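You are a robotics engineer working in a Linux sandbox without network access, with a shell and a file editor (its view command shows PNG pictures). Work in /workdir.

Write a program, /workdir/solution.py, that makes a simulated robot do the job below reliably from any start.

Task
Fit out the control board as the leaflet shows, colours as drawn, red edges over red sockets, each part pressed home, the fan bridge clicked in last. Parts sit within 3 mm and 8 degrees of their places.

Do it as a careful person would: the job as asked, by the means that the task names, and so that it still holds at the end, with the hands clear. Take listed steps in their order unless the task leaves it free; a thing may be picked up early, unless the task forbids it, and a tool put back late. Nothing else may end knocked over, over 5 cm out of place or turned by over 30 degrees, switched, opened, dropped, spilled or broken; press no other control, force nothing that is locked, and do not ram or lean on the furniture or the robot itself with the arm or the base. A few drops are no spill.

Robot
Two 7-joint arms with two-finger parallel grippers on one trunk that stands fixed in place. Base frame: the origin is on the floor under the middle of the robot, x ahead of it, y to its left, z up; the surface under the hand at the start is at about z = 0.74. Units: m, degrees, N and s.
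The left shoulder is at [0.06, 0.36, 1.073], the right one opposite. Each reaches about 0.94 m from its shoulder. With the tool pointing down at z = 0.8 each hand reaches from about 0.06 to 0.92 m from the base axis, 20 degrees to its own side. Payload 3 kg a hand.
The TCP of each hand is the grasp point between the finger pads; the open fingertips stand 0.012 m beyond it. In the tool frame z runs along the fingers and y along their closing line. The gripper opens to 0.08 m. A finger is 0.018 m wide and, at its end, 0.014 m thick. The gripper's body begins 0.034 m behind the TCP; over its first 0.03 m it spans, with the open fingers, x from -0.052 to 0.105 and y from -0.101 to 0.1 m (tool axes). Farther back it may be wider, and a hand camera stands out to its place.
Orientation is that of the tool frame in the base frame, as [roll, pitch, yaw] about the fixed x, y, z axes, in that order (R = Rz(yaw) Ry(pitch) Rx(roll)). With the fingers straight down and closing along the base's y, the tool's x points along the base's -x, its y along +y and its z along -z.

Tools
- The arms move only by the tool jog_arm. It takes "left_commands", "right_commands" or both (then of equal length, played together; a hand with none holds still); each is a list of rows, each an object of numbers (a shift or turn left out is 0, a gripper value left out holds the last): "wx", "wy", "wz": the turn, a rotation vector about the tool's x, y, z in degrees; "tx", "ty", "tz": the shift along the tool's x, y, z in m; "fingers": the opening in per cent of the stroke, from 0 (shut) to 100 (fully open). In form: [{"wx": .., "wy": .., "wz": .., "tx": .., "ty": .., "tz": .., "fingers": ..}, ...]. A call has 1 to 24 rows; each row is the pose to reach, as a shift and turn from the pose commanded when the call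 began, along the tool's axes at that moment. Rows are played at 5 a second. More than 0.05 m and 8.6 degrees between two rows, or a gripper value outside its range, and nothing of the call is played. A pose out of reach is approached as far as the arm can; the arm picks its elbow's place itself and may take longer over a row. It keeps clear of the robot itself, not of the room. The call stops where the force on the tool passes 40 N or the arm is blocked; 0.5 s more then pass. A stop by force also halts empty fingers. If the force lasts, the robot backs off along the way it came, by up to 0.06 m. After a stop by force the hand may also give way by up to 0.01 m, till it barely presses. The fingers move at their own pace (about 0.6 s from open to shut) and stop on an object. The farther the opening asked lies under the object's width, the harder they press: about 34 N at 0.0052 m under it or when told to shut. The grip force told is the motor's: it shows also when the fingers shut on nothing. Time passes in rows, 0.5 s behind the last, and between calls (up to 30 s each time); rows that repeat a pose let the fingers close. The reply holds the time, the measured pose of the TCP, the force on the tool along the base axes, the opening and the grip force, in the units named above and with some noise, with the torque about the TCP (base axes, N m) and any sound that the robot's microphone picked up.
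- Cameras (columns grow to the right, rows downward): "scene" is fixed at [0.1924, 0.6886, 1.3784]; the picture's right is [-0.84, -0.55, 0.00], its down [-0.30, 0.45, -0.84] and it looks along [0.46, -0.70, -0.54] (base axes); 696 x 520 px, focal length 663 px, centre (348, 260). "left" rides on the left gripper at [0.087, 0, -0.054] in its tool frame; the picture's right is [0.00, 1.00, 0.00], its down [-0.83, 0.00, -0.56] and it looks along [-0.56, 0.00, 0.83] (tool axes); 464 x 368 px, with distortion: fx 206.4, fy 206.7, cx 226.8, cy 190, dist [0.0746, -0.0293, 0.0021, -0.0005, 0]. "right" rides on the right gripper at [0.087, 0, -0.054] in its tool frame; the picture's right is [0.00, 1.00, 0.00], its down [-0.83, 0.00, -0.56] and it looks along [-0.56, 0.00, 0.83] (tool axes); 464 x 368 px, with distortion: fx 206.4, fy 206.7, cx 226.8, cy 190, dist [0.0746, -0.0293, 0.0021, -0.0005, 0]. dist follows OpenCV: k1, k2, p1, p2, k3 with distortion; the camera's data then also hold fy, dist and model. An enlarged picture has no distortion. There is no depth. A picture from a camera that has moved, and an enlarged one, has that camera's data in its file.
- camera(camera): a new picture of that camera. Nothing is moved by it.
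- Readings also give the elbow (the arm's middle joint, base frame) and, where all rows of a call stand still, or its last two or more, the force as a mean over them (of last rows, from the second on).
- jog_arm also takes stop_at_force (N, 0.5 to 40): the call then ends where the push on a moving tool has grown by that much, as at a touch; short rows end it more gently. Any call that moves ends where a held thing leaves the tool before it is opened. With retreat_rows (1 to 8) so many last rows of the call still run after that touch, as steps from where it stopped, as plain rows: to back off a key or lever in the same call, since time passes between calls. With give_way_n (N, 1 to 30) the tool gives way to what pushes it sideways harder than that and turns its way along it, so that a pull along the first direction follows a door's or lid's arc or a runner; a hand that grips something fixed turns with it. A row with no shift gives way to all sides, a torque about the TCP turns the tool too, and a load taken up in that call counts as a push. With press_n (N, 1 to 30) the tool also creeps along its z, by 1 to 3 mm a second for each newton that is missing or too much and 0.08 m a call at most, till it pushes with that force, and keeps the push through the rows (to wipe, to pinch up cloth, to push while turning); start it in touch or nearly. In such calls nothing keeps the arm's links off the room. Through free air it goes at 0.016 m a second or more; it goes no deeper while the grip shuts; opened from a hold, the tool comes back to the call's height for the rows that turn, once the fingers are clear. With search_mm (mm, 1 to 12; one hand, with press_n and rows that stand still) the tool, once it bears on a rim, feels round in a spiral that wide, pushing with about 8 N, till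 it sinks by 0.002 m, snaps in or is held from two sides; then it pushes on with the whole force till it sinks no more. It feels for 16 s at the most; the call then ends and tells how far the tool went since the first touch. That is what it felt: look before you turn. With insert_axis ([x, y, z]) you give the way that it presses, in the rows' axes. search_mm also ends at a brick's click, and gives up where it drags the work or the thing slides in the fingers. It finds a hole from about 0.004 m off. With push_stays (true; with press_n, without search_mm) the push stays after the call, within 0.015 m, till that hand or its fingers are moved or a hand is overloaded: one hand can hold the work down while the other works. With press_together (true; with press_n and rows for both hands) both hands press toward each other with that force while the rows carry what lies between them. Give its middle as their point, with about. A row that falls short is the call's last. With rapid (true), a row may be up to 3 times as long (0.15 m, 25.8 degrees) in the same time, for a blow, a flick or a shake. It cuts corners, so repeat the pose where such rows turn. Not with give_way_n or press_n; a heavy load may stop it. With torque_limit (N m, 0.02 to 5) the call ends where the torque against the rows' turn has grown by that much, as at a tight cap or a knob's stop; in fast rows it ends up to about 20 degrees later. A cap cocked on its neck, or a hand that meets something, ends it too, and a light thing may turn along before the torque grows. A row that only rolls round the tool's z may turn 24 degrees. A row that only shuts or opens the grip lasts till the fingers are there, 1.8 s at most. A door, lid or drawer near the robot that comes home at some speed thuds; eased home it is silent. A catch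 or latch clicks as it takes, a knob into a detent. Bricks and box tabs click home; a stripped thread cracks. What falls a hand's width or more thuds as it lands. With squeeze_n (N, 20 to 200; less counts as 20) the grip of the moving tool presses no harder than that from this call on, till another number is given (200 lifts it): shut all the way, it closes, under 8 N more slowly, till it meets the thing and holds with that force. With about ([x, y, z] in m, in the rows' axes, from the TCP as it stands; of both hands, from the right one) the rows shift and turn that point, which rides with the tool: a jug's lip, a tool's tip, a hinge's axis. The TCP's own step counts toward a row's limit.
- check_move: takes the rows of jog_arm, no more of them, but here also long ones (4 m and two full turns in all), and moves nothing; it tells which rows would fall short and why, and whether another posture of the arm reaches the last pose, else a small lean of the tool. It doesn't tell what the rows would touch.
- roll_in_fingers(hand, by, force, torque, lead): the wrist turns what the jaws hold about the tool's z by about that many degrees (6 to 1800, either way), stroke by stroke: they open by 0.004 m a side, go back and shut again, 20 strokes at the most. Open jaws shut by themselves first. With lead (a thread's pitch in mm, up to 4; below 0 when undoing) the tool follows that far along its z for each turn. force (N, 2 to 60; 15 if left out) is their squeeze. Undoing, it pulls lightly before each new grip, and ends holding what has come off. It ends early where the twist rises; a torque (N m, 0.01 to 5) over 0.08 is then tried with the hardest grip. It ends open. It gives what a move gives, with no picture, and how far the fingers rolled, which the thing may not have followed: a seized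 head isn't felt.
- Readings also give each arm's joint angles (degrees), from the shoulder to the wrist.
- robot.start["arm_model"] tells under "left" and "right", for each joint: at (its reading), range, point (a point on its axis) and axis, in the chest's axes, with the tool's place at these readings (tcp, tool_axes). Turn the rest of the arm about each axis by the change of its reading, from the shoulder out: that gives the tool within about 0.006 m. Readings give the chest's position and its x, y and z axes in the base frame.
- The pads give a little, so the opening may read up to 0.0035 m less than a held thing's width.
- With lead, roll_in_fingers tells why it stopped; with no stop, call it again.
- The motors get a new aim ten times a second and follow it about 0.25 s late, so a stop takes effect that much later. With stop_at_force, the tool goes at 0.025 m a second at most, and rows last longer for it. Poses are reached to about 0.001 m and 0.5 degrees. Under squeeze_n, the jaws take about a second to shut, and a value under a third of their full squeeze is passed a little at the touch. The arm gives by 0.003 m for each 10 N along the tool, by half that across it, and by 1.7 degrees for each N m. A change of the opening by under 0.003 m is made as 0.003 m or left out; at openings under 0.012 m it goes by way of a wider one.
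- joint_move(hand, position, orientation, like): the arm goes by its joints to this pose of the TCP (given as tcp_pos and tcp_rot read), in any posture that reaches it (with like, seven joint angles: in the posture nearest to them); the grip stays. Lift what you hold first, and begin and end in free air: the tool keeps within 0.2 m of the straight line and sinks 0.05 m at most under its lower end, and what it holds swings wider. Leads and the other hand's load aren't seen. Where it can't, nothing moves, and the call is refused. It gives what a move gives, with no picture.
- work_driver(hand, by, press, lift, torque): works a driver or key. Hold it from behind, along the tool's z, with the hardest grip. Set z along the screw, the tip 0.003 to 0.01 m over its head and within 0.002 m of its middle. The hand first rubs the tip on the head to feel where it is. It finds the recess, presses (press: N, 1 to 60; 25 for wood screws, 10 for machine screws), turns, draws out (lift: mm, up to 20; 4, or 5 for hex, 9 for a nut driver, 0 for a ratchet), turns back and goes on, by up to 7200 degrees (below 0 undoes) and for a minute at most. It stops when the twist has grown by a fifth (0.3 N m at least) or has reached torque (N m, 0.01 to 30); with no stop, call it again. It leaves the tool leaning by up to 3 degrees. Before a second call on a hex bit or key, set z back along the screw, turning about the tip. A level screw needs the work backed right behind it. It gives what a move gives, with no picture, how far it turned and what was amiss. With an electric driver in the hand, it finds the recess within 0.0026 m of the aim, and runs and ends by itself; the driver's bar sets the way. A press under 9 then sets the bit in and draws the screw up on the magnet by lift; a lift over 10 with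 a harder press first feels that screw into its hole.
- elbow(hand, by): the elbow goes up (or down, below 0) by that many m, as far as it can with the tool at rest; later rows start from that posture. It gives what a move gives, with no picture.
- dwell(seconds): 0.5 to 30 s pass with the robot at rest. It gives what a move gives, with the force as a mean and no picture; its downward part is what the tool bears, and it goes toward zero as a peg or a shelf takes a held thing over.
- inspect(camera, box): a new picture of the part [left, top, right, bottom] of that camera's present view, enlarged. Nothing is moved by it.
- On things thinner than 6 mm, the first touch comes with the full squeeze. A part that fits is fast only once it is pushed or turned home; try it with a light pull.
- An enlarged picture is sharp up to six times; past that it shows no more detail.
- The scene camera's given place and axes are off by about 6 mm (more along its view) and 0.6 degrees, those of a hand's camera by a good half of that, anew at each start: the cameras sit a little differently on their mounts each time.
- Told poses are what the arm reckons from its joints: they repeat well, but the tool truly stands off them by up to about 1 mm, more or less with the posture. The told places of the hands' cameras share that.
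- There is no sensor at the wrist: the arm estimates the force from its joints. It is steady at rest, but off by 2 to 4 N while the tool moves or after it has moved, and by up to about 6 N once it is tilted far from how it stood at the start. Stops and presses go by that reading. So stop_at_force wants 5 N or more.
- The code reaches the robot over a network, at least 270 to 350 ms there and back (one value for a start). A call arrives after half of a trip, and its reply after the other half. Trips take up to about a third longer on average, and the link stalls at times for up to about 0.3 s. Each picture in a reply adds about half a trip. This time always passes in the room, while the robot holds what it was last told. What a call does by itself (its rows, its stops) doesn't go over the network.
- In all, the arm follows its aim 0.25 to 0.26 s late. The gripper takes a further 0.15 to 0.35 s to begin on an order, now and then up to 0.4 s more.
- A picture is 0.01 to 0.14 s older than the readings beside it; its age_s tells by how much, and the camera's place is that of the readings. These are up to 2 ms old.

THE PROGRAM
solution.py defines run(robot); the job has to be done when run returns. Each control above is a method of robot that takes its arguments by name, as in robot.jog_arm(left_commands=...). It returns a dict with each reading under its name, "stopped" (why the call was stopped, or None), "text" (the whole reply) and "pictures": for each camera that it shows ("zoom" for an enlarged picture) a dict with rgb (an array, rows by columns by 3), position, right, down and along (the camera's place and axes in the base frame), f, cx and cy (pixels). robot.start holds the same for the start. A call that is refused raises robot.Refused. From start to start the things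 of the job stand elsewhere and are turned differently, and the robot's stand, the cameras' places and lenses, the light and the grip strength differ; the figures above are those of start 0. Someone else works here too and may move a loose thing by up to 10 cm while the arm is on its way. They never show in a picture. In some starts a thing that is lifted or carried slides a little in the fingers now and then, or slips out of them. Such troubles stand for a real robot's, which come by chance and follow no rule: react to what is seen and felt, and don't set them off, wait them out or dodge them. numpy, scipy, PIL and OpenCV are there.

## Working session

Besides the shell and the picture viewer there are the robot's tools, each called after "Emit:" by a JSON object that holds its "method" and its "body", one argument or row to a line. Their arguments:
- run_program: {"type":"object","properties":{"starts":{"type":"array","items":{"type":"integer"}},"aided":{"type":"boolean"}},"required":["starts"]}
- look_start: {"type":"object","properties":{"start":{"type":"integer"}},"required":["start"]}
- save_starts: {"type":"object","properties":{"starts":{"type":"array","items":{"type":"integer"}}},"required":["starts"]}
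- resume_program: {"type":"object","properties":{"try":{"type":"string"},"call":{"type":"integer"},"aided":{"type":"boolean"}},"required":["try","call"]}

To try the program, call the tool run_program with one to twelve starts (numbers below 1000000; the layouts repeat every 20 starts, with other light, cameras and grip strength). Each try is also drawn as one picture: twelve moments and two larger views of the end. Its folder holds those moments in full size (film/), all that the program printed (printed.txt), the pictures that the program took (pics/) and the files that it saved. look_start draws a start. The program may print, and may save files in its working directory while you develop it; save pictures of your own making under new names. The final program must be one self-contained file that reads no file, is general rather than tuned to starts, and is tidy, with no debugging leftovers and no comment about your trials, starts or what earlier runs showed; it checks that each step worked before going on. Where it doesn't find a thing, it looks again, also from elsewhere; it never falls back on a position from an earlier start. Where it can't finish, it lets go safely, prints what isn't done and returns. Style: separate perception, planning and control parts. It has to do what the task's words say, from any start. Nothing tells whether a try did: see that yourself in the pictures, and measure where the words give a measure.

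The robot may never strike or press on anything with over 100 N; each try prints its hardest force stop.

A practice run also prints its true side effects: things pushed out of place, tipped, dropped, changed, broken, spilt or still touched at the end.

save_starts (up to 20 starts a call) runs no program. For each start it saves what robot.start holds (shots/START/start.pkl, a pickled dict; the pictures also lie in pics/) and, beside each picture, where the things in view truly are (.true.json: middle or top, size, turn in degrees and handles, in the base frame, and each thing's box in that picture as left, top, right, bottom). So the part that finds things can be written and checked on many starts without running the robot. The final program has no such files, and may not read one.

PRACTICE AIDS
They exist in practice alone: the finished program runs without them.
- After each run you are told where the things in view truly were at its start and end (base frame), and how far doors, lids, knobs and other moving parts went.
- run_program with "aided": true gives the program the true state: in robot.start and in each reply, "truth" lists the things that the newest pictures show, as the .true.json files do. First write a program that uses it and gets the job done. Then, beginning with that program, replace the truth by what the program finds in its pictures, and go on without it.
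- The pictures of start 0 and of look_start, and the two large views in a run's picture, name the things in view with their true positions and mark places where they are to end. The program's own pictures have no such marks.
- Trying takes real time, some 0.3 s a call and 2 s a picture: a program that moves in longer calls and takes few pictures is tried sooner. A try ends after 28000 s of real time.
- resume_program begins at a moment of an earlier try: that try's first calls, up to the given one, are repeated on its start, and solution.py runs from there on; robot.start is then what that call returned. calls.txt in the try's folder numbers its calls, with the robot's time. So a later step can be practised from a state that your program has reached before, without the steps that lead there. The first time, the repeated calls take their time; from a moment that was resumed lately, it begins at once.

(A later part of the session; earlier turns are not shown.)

View /workdir/v/a.png

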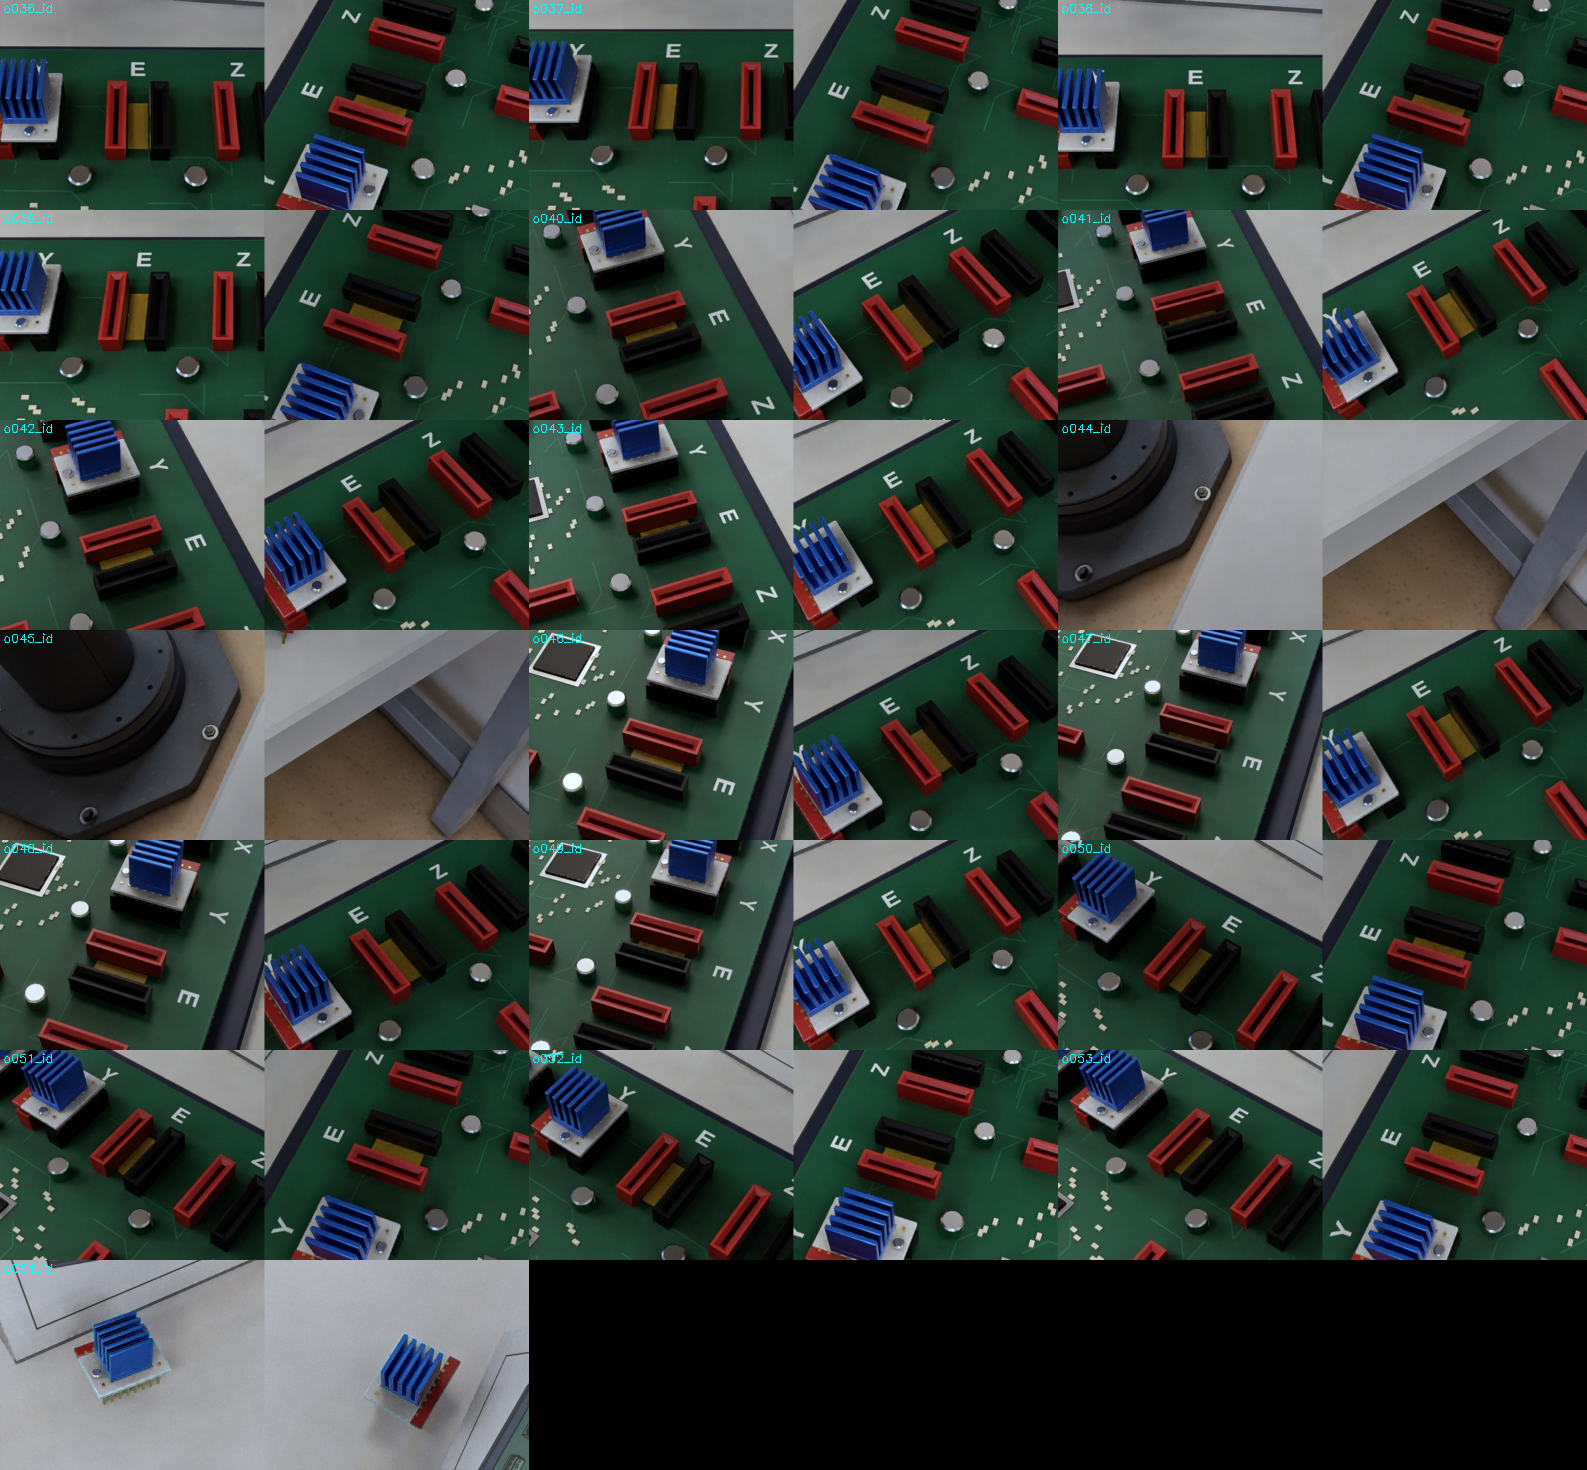

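```bash
cd /workdir; cat src/20_view.py | sed -n 1,224p
```

```text
# ======================================================================================
# Perception: pictures and colours
# ======================================================================================

def ramp(value, zero, one):
    return np.clip((value - zero) / (one - zero), 0, 1)


def colour_maps(rgb):
    """For each pixel, how well it agrees with each of the named colours (0 to 1)."""
    hsv = cv2.cvtColor(rgb, cv2.COLOR_RGB2HSV)
    hue, saturation, value = hsv[..., 0], hsv[..., 1], hsv[..., 2]
    vivid = ramp(saturation, 0.28, 0.48) * ramp(saturation * value, 0.02, 0.06)
    warm = ramp(saturation, 0.36, 0.56) * ramp(saturation * value, 0.03, 0.08)

    def band(middle, width, fade):
        return ramp(np.abs((hue - middle + 180) % 360 - 180), width + fade, width)

    maps = np.zeros(rgb.shape[:2] + (len(COLOURS),), np.float32)
    maps[..., BLUE] = vivid * band(222, 20, 14)
    maps[..., GREEN] = vivid * band(132, 35, 20)
    maps[..., RED] = vivid * band(355, 14, 8)
    maps[..., ORANGE] = warm * band(22, 9, 8)
    maps[..., GOLD] = warm * band(46, 14, 8)
    maps[..., PURPLE] = vivid * band(275, 22, 14)
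    coloured = maps.max(2)
    maps[..., BLACK] = (1 - coloured) * ramp(value, 0.48, 0.28)
    maps[..., PALE] = (1 - coloured) * ramp(value, 0.10, 0.24)
    maps[..., NONE] = 1 - coloured
    return maps


class View:
    """A picture without distortion, with the pose of its camera."""

    def __init__(self, picture, correction=None, balance=(1, 1, 1)):
        rgb = np.asarray(picture["rgb"])
        self.open = np.ones(rgb.shape[:2], np.float32)
        self.f, self.centre = picture["f"], np.array([picture["cx"], picture["cy"]]) - 0.5
        if picture.get("dist") is not None:
            lens = np.array([[self.f, 0, self.centre[0]], [0, picture["fy"], self.centre[1]], [0, 0, 1]])
            plain = lens.copy()
            plain[1, 1] = self.f
            rgb, inside = (cv2.undistort(image, lens, np.asarray(picture["dist"], float), None, plain)
                           for image in (rgb, self.open))
            self.open = cv2.erode(np.float32(inside > 0.99), np.ones((3, 3)))
        self.rgb = rgb.astype(np.float32) / 255 * np.float32(balance)
        self.size = np.array(rgb.shape[1::-1])
        self.told = pose(picture["position"], axes(picture["down"], picture["along"]))
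        self.camera = self.told if correction is None else self.told @ correction
        self.colours = colour_maps(cv2.GaussianBlur(self.rgb, (0, 0), 0.8))
        self.expected = np.zeros_like(self.colours)
        self.hidden_by = []
        self._blurred = {}

    def blurred(self, sigma):
        if sigma not in self._blurred:
            self._blurred[sigma] = cv2.GaussianBlur(np.sqrt(self.rgb), (0, 0), sigma)
        return self._blurred[sigma]

    def pixels(self, points, frame=None):
        """Where points lie in the picture; they are given in the base frame or in that of a thing."""
        local = apply(inverse(self.camera) @ (np.eye(4) if frame is None else frame), points)
        return local[..., :2] / np.maximum(local[..., 2:], 1e-4) * self.f + self.centre

    def rays(self, pixels):
        flat = (np.asarray(pixels, float) - self.centre) / self.f
        return np.concatenate([flat, np.ones_like(flat[..., :1])], -1) @ self.camera[:3, :3].T

    def on_level(self, pixels, height):
        rays = self.rays(pixels)
        return self.camera[:3, 3] + rays * (height - self.camera[2, 3]) / np.minimum(rays[..., 2:], -1e-3)

    def inside(self, pixels, margin=0):
        return ((pixels >= margin) & (pixels <= self.size - 1 - margin)).all(-1)

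    def cast(self, shape, frame, pixels):
        back = inverse(frame)
        return shape.cast(apply(back, self.camera[:3, 3]), self.rays(pixels) @ back[:3, :3].T)

    def silhouette(self, shape, frame, grow=0.0):
        """For each pixel, the number of the last box of the shape that covers it, or -1."""
        numbers = np.full(self.open.shape, -1, np.int32)
        signs = np.array(list(itertools.product((-1, -0.5, 0, 0.5, 1), repeat=3)))
        to_camera = inverse(self.camera) @ frame
        for number, (middle, half) in enumerate(zip(shape.middle, shape.half)):
            points = middle + signs * (half + grow)
            points = points[apply(to_camera, points)[:, 2] > 0.015]
            if len(points) > 2:
                cv2.fillConvexPoly(numbers, cv2.convexHull(np.rint(self.pixels(points, frame)).astype(np.int32)), number)
        return numbers

    def expect(self, shape, frame, grow, colours=ANY_COLOUR, painted=False):
        """Notes a known thing, so that its colours are not taken for those of another.

        These colours may show all over it; if it is painted, also the colour of each box on that box.
        """
        numbers = self.silhouette(shape, frame)
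        size = 2 * int(grow * self.f / distance(apply(frame, shape.centre), self.camera[:3, 3]) + 1.5) + 1
        areas = [(shape.colour[numbers] == colour, [colour] if colour else ANY_COLOUR) for colour in set(shape.colour) if painted]
        for area, layers in areas + [(True, colours)]:
            rows, columns = np.nonzero(cv2.dilate(np.uint8(area & (numbers >= 0)), np.ones((size, size), np.uint8)))
            self.expected[rows[:, None], columns[:, None], layers] = 1
        self.hidden_by.append((shape, frame))

    def block(self, shape, frame):
        """Notes a piece of the robot that hides what is behind it."""
        self.open[self.silhouette(shape, frame, 0.5 * MM) >= 0] = 0
        self.hidden_by.append((shape, frame))

    def cover(self, pixels):
        """Depth of the nearest thing that is known to stand in the view."""
        depth = np.full(len(pixels), np.inf)
        rays = unit(self.rays(pixels))
        for shape, frame in self.hidden_by:
            near = np.linalg.norm(np.cross(rays, apply(frame, shape.centre) - self.camera[:3, 3]), axis=1) < shape.radius
            if near.any():
                depth[near] = np.minimum(depth[near], self.cast(shape, frame, pixels[near])[0])
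        return depth


def sample(image, pixels):
    """Values of an image at a two-dimensional array of places."""
    places = np.ascontiguousarray(pixels, np.float32)
    if image.ndim == 2 or image.shape[2] <= 4:
        return cv2.remap(image, places, None, cv2.INTER_LINEAR, borderMode=cv2.BORDER_REPLICATE)
    at = np.clip(np.rint(places).astype(int), 0, np.array(image.shape[1::-1]) - 1)
    return image[at[..., 1], at[..., 0]]


# ======================================================================================
# Perception: fitting shapes to edges
# ======================================================================================

@dataclass
class Matches:
    """Points on a shape's edges, and where each was found; faint ones have one colour on both sides."""
    points: np.ndarray
    normals: np.ndarray
    found: np.ndarray
    weights: np.ndarray
    clearness: np.ndarray
    faint: np.ndarray

    def errors(self, view, frame):
        return ((view.pixels(self.points, frame) - self.found) * self.normals).sum(1)


def outline(view, shape, frame, spacing, thinnest, creases=False):
    """Visible points on the shape's edges, their normals in the picture, and the colours on both sides."""
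    start, end, face_a, face_b, number = shape.edges()
    eye = apply(inverse(frame), view.camera[:3, 3])
    scale = view.f / distance(eye, shape.centre)
    facing = sum(((eye - start) * face).sum(1) > 0 for face in (face_a, face_b))
    wanted = (facing == 1) | (facing == 2) & creases
    wanted &= ((np.sort(shape.half, 1)[:, 1] * 2 * scale >= thinnest) & (shape.colour != NONE))[number]
    chosen = np.flatnonzero(wanted)
    a, b = view.pixels(start[chosen], frame), view.pixels(end[chosen], frame)
    counts = np.minimum(np.linalg.norm(b - a, axis=1) / spacing + 0.6, 60).astype(int)
    which = np.repeat(np.arange(len(chosen)), counts)
    share = (np.arange(len(which)) - np.repeat(np.cumsum(counts) - counts, counts) + 0.5) / counts[which]
    edge = chosen[which]
    points = start[edge] + (end[edge] - start[edge]) * share[:, None]
    pixels = view.pixels(points, frame)
    normals = unit((b - a)[which] @ np.array([[0, 1], [-1, 0]]))
    outward = view.pixels(points + (face_a[edge] + face_b[edge]) * 1e-4, frame) - pixels
    normals *= np.where((outward * normals).sum(1) < 0, -1, 1)[:, None]
    depth = apply(inverse(view.camera) @ frame, points)[:, 2]
    keep = np.flatnonzero(view.inside(pixels, 3) & (depth > 0.01))
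    if len(keep) == 0:
        return points[keep], pixels[keep], normals[keep], keep, keep
    pixels, normals, depth, edge = pixels[keep], normals[keep], depth[keep], edge[keep]
    sides = np.concatenate([pixels - 0.7 * normals, pixels + 1.2 * normals])
    (near_in, near_out), (box_in, box_out) = (r.reshape(2, -1) for r in view.cast(shape, frame, sides))
    inner = shape.colour[number[edge]]
    outer = np.where(np.isfinite(near_out), shape.colour[box_out], -1)
    shaded = np.where(facing[edge] == 2, box_out == box_in, creases & (near_out > depth + 0.8 * MM))
    good = (box_in == number[edge]) & np.isfinite(near_in) & (near_out > depth - 3 / scale)
    good &= np.where(inner == outer, shaded, outer != NONE) & (view.cover(pixels) > depth - 2 * MM)
    return points[keep][good], pixels[good], normals[good], inner[good], outer[good]


def match_edges(view, shape, frame, reach):
    """Looks across the outline, up to reach pixels each way, for an edge between the right colours."""
    step, fine = max(1.0, reach / 8), reach <= 4
    points, pixels, normals, inner, outer = outline(view, shape.fine if fine else shape, frame, 5 + step, reach * 0.8, fine)
    if len(points) == 0:
        return Matches(points, normals, pixels, np.zeros(0), np.zeros(0), inner == outer)
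    count = int(np.ceil(reach / step))
    offsets = np.arange(-count - 3, count + 4) * step
    lines = pixels[:, None] + offsets[None, :, None] * normals[:, None]
    profile = sample(view.blurred(round(0.7 * step, 1)), lines)
    slope = np.linalg.norm(profile[:, 2:] - profile[:, :-2], axis=2)
    colours = sample(view.colours, lines)
    row = np.arange(len(points))
    own = colours[row, :, inner]
    beyond = np.where(outer[:, None] >= 0, 0.3 + 0.7 * colours[row, :, outer], 1.0)
    beyond = beyond * (1 - np.where((inner >= PALE) | (inner == outer), 0, 0.7)[:, None] * own)
    fits = ((0.15 if fine else 0.05) + (own[:, :-6] + own[:, 1:-5]) / 2) * (beyond[:, 5:-1] + beyond[:, 6:]) / 2
    before, here, after = slope[:, 1:-3], slope[:, 2:-2], slope[:, 3:-1]
    quality = fits * here / (here + 0.08) * ((here >= before) & (here >= after))
    best = (quality * np.exp(-0.5 * (offsets[3:-3] / reach) ** 2)).argmax(1)
    low, top, high = before[row, best], here[row, best], after[row, best]
    between = np.clip((high - low) / (2 * (2 * top - low - high) + 1e-6), -0.5, 0.5)
    found = pixels + (offsets[3:-3][best] + between * step)[:, None] * normals
    weights = quality[row, best] * view.inside(found, 2)
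    clearness = ramp(top, 0.012, 0.04) * (0.6 + 0.4 * ramp(fits[row, best], 0.15, 0.4)) * (weights > 0)
    return Matches(points, normals, found, weights, clearness, inner == outer)


def descend(errors, count, weights, soft, prior, rounds=3):
    """Robust Gauss-Newton steps on count small numbers; prior gives further residuals."""
    x = np.zeros(count)
    probes = np.eye(count) * 1e-5
    now, held = errors(x), prior(x)
    jacobian = np.column_stack([(errors(p) - now) / 1e-5 for p in probes])
    prior_jacobian = np.column_stack([(prior(p) - held) / 1e-5 for p in probes])
    for _ in range(rounds):
        w = weights / (1 + ((now + jacobian @ x) / soft) ** 2) ** 2 / soft ** 2
        normal = jacobian.T @ (jacobian * w[:, None]) + prior_jacobian.T @ prior_jacobian
        x = -np.linalg.solve(normal, jacobian.T @ (w * now) + prior_jacobian.T @ held)
    return x
```

```bash
cd /workdir; cat src/26_layout.py | sed -n 1,177p
```

```text
# ======================================================================================
# Perception: the cameras, the board, the leaflet, the holders and loose things
# ======================================================================================

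def lattice(x, y, z, step):
    """Points over a level rectangle; all in mm."""
    ticks = [np.linspace(low, high, int((high - low) / step) + 2) for low, high in (x, y)]
    return np.stack(np.meshgrid(*ticks, [z]), -1).reshape(-1, 3) * MM


def across_rim(width, depth, z, apart):
    """Pairs of points just inside and just outside the rim of a level rectangle; all in mm."""
    half = np.array([width, depth, 0]) * MM / 2
    points = lattice(about(0, width), about(0, depth), z, 12)
    outward = np.sign(points) * np.isclose(np.abs(points), half) * [1, 1, 0]
    rim = np.abs(outward).sum(1) == 1
    return [np.concatenate([points[rim] + sign * outward[rim] * gap * MM for gap in apart]) for sign in (-1, 1)]


def masked(view, image):
    """The image with no numbers where the view is blocked, and with a rim of the same."""
    return np.pad(np.where(view.open > 0, image, np.nan).astype(np.float32), 1, constant_values=np.nan)


def contrast(views, images, pairs, frames, most=1.0):
    """For each pose, by how much the images are higher at the first point of each pair than at the second."""
    total = np.zeros(len(frames))
    for view, image in zip(views, images):
        inner, outer = (sample(masked(view, image), view.pixels(apply(frames, points)) + 1) for points in pairs)
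        total += np.nan_to_num(np.clip((inner - outer) / most, -1, 1)).mean(1)
    return total / len(views)


def best_place(rate, around, spans, steps, levels=3):
    """The pose that rates highest when shifted along x, y, z and turned about z (degrees), and its rating."""
    spans, steps = np.array(spans, float), np.array(steps, float)
    for _ in range(levels):
        ticks = [np.arange(-round(span / step), round(span / step) + 1) * step for span, step in zip(spans, steps)]
        moves = np.stack(np.meshgrid(*ticks), -1).reshape(-1, 4)
        frames = np.tile(around, (len(moves), 1, 1))
        frames[:, :3, 3] += moves[:, :3]
        frames[:, :3, :3] = turn("z", moves[:, 3:]) @ around[:3, :3]
        ratings = np.concatenate([rate(frames[n:n + 4000]) for n in range(0, len(frames), 4000)])
        around, spans, steps = frames[ratings.argmax()], np.minimum(spans, steps), steps / 3
    return around, ratings.max()


def white_balance(view):
    """The gains that make the plain surfaces in a picture grey."""
    rgb = view.rgb.reshape(-1, 3)
    plain = np.median(rgb[(rgb.min(1) > 0.68 * rgb.max(1)) & (rgb.max(1) > 0.25)], 0)
    return plain.mean() / plain


def calibrate_camera(views, openings, levels):
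    """How a hand's camera sits off its given place, or None if its pads do not show.

    The views show the hand's own pads at these openings; levels are pairs of a view and the board's pose in it.
    """
    darkness = [-np.log(view.blurred(1.0).mean(2) + 0.05) for view in views]
    rims = [[], []]
    for y in (3, 5, 7):
        for (x, z), (dx, dz) in (((-8.7, -5.2), (-1, -1)), ((8.7, 10.05), (1, 1))):
            for gap in (0.7, 2):
                rims[0].append((x - dx * gap, y, z - dz * gap))
                rims[1].append((x + dx * gap, y, z + dz * gap))
    for z, gap in itertools.product((-2, 2, 6), (0.7, 2)):
        rims[0] += [(8.7, 9.46 - gap, z), (8.7, gap, z)]
        rims[1] += [(8.7, 9.46 + gap, z), (8.7, -gap, z)]

    def rate(frames):
        total = 0
        for view, dark, opening in zip(views, darkness, openings):
            pairs = [np.array(rim) * MM + [0, opening / 2, 0] for rim in rims]
            pairs = [np.concatenate([points, points * [1, -1, 1]]) for points in pairs]
            total += contrast([view], [dark], pairs, view.told @ frames @ inverse(MOUNT), 0.25)
        return total

    rough, _ = best_place(rate, np.eye(4), (0.012, 0.012, 0.03, 0), (0.0015, 0.0015, 0.003, 1), 2)
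    shapes = [pads(opening) for opening in openings]
    start = views[0].told @ rough @ inverse(MOUNT)

    def correction(tool):
        return inverse(MOUNT) @ inverse(tool) @ views[0].told

    def level(tool):
        tilts = [(view.told @ correction(tool) @ inverse(view.camera) @ board)[:2, 2] for view, board in levels]
        return np.r_[np.degrees(np.ravel(tilts)) / 0.05, np.degrees(step_of(correction(tool))[3:]) / 0.5]

    frame, _ = fit_shape(views, shapes, start, (6, 4, 3, 2, 2), level)
    if min(edge_support([view], shape, [frame])[0] for view, shape in zip(views, shapes)) < 0.45:
        return None
    return correction(frame)


def find_board(views, near=None):
    """The rough pose of the board, and how clearly it shows."""
    pairs = across_rim(200, 140, PCB_TOP, (4, 12))
    pairs[0] = np.concatenate([pairs[0], lattice((-85, 85), (-55, 55), PCB_TOP, 25)])
    pairs[1] = np.resize(pairs[1], pairs[0].shape)
    green = [view.colours[..., GREEN] for view in views]
    around, spans = (pose([0.6, 0, TABLE], turn("z", -90)), (0.3, 0.36, 0, 30)) if near is None else (
        near, (0.03, 0.03, 0, 10))
    return best_place(lambda frames: contrast(views, green, pairs, frames), around, spans, (0.015, 0.015, 1, 10))


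def find_leaflet(views, board):
    """The pose of the leaflet's card behind the board, and how well its print agrees (0 to 1)."""
    ink = np.array([[".+#".index(mark) for mark in line] for line in LEAFLET_PRINT], float)
    rows, columns = np.indices(ink.shape).reshape(2, -1)
    points = apply(LEAFLET_LEAN, np.column_stack([columns * 12 - 204, 254.3 - rows * 11.83, 0 * rows]) * MM)
    images = [masked(view, np.where(view.silhouette(board.shape, board.frame) < 0,
                                    -view.blurred(view.f / 100).mean(2), np.nan)) for view in views]

    def rate(frames):
        total = 0
        for view, image in zip(views, images):
            dark = sample(image, view.pixels(apply(frames, points)) + 1)
            shown = np.isfinite(dark)
            count = shown.sum(1, keepdims=True) + 1e-6
            a, b = (np.where(shown, v - np.where(shown, v, 0).sum(1, keepdims=True) / count, 0)
                    for v in (dark, ink.ravel()))
            total += (a * b).sum(1) / np.sqrt((a * a).sum(1) * (b * b).sum(1) + 1e-6) * np.sqrt(shown.mean(1))
        return total / len(views)

    foot, agreement = best_place(rate, board.frame @ pose([0, 0.17, 0]), (0.12, 0.24, 0, 30), (0.012, 0.015, 1, 5))
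    return foot @ LEAFLET_LEAN, agreement


def find_holder(views, around, span, degrees):
    """The pose of a grey holder, and how clearly it shows."""
    pairs = across_rim(160, 110, 4, (2.5, 7))
    darkness = [np.where(view.expected.any(2) | (view.colours[..., NONE] < 0.5), np.nan,
                         -np.log(view.blurred(1.0).mean(2) + 0.02)) for view in views]
    return best_place(lambda frames: contrast(views, darkness, pairs, frames, 0.08), around,
                      (span, span, 0, degrees), (0.008, 0.008, 1, 6))


@dataclass
class Sighting:
    """A patch on the table that nothing known accounts for: its length, and its areas by colour."""
    point: np.ndarray
    length: float
    areas: np.ndarray

    @property
    def vivid(self):
        return self.areas.sum() - self.areas[BLACK]


def standing_out(view):
    """Where a picture is vivid, or much darker than its surroundings."""
    value = view.rgb.max(2)
    small = cv2.resize((value * 200).astype(np.uint8), None, fx=0.2, fy=0.2, interpolation=cv2.INTER_AREA)
    around = cv2.resize(cv2.medianBlur(small, 2 * int(view.f / 40) + 3), value.shape[::-1]) / 200
    marks = view.colours.copy()
    marks[..., [NONE, PALE]] = 0
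    marks[..., BLACK] *= value < 0.45 * around
    return marks * view.open[..., None]


def sightings(view):
    fresh = standing_out(view) * (1 - view.expected)
    mask = cv2.morphologyEx((fresh.max(2) > 0.5).astype(np.uint8), cv2.MORPH_CLOSE, np.ones((3, 3), np.uint8))
    count, labels, stats, centres = cv2.connectedComponentsWithStats(mask)
    found = []
    for n in range(1, count):
        point = view.on_level(centres[n], TABLE + 0.012)
        pixel = apply(inverse(view.camera), point)[2] / view.f
        steep = angle_between(view.camera[:3, 3] - point, UP) < 62
        if steep and stats[n, 4] * pixel ** 2 > 30e-6 and stats[n, 2:4].max() * pixel < 0.22:
            points = view.on_level(np.argwhere(labels == n)[:, ::-1], TABLE + 0.012)
            point = np.average(points, 0, apply(inverse(view.camera), points)[:, 2] ** 3)
            found.append(Sighting(point, stats[n, 2:4].max() * pixel, fresh[labels == n].sum(0) * pixel ** 2))
    return found
```

```bash
cd /workdir; ls; ls dev src; cat dev/build.sh; wc -l src/*.py solution.py dev/final_v1.py; ls runs | tail -15
```

```text
data
dev
pics
runs
shots
solution.py
src
start0
v
dev:
a1.py
a14.py
a2.py
board_fit.pkl
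build.sh
calib0.pkl
calib1.pkl
ck.py
dbg.py
dv.py
e1.py
e2.py
e3.py
e4.py
e5.py
e6.py
final_v1.py
ident.pkl
lg.sh
m2.py
m_board.py
m_board2.py
m_pad.py
m_parts.py
metro.py
o12.txt
old29.py
parts.pkl
resume.txt
slips.py
sol.py
stress.py
stress2.py
t1.py
t10.py
t11.py
t12.py
t13.py
t14.py
t15.py
t16.py
t17.py
t18.py
t19.py
t2.py
t20.py
t21.py
t22.py
t23.py
t24.py
t25.py
t26.py
t27.py
t28.py
t29.py
t3.py
t30.py
t31.py
t32.py
t33.py
t34.py
t35.py
t36.py
t37.py
t38.py
t39.py
t4.py
t40.py
t41.py
t42.py
t5.py
t50.py
t51.py
t52.py
t53.py
t6.py
t7.py
t8.py
t9.py
tile.py
x1.py
x2.py
x3.py
x40.py
x5.py
xbase.py
xr.py

src:
00_head.py
10_shape.py
12_things.py
20_view.py
22_fit.py
24_search.py
26_layout.py
30_scene.py
32_eyes.py
40_arm.py
42_room.py
44_plan.py
50_body.py
52_scout.py
54_fitter.py
#!/bin/bash
# builds dev/sol.py from src/*; with an argument also writes solution.py (plus optional extra dev file)
cd /workdir; cat src/*.py > dev/sol.py
if [ "$1" = final ]; then cp dev/sol.py solution.py; elif [ -n "$1" ]; then cat dev/sol.py "$@" > solution.py; fi
   106 src/00_head.py
    98 src/10_shape.py
   158 src/12_things.py
   224 src/20_view.py
    57 src/22_fit.py
   140 src/24_search.py
   177 src/26_layout.py
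    69 src/30_scene.py
   193 src/32_eyes.py
    80 src/40_arm.py
   169 src/42_room.py
   449 src/44_plan.py
   121 src/50_body.py
   189 src/52_scout.py
   320 src/54_fitter.py
  2713 solution.py
  2504 dev/final_v1.py
  7767 total
036_start209
036_start210
036_start211
037_start120
037_start125
037_start127
037_start131
037_start132
037_start133
037_start134
037_start135
037_start136
037_start137
037_start138
037_start139
```

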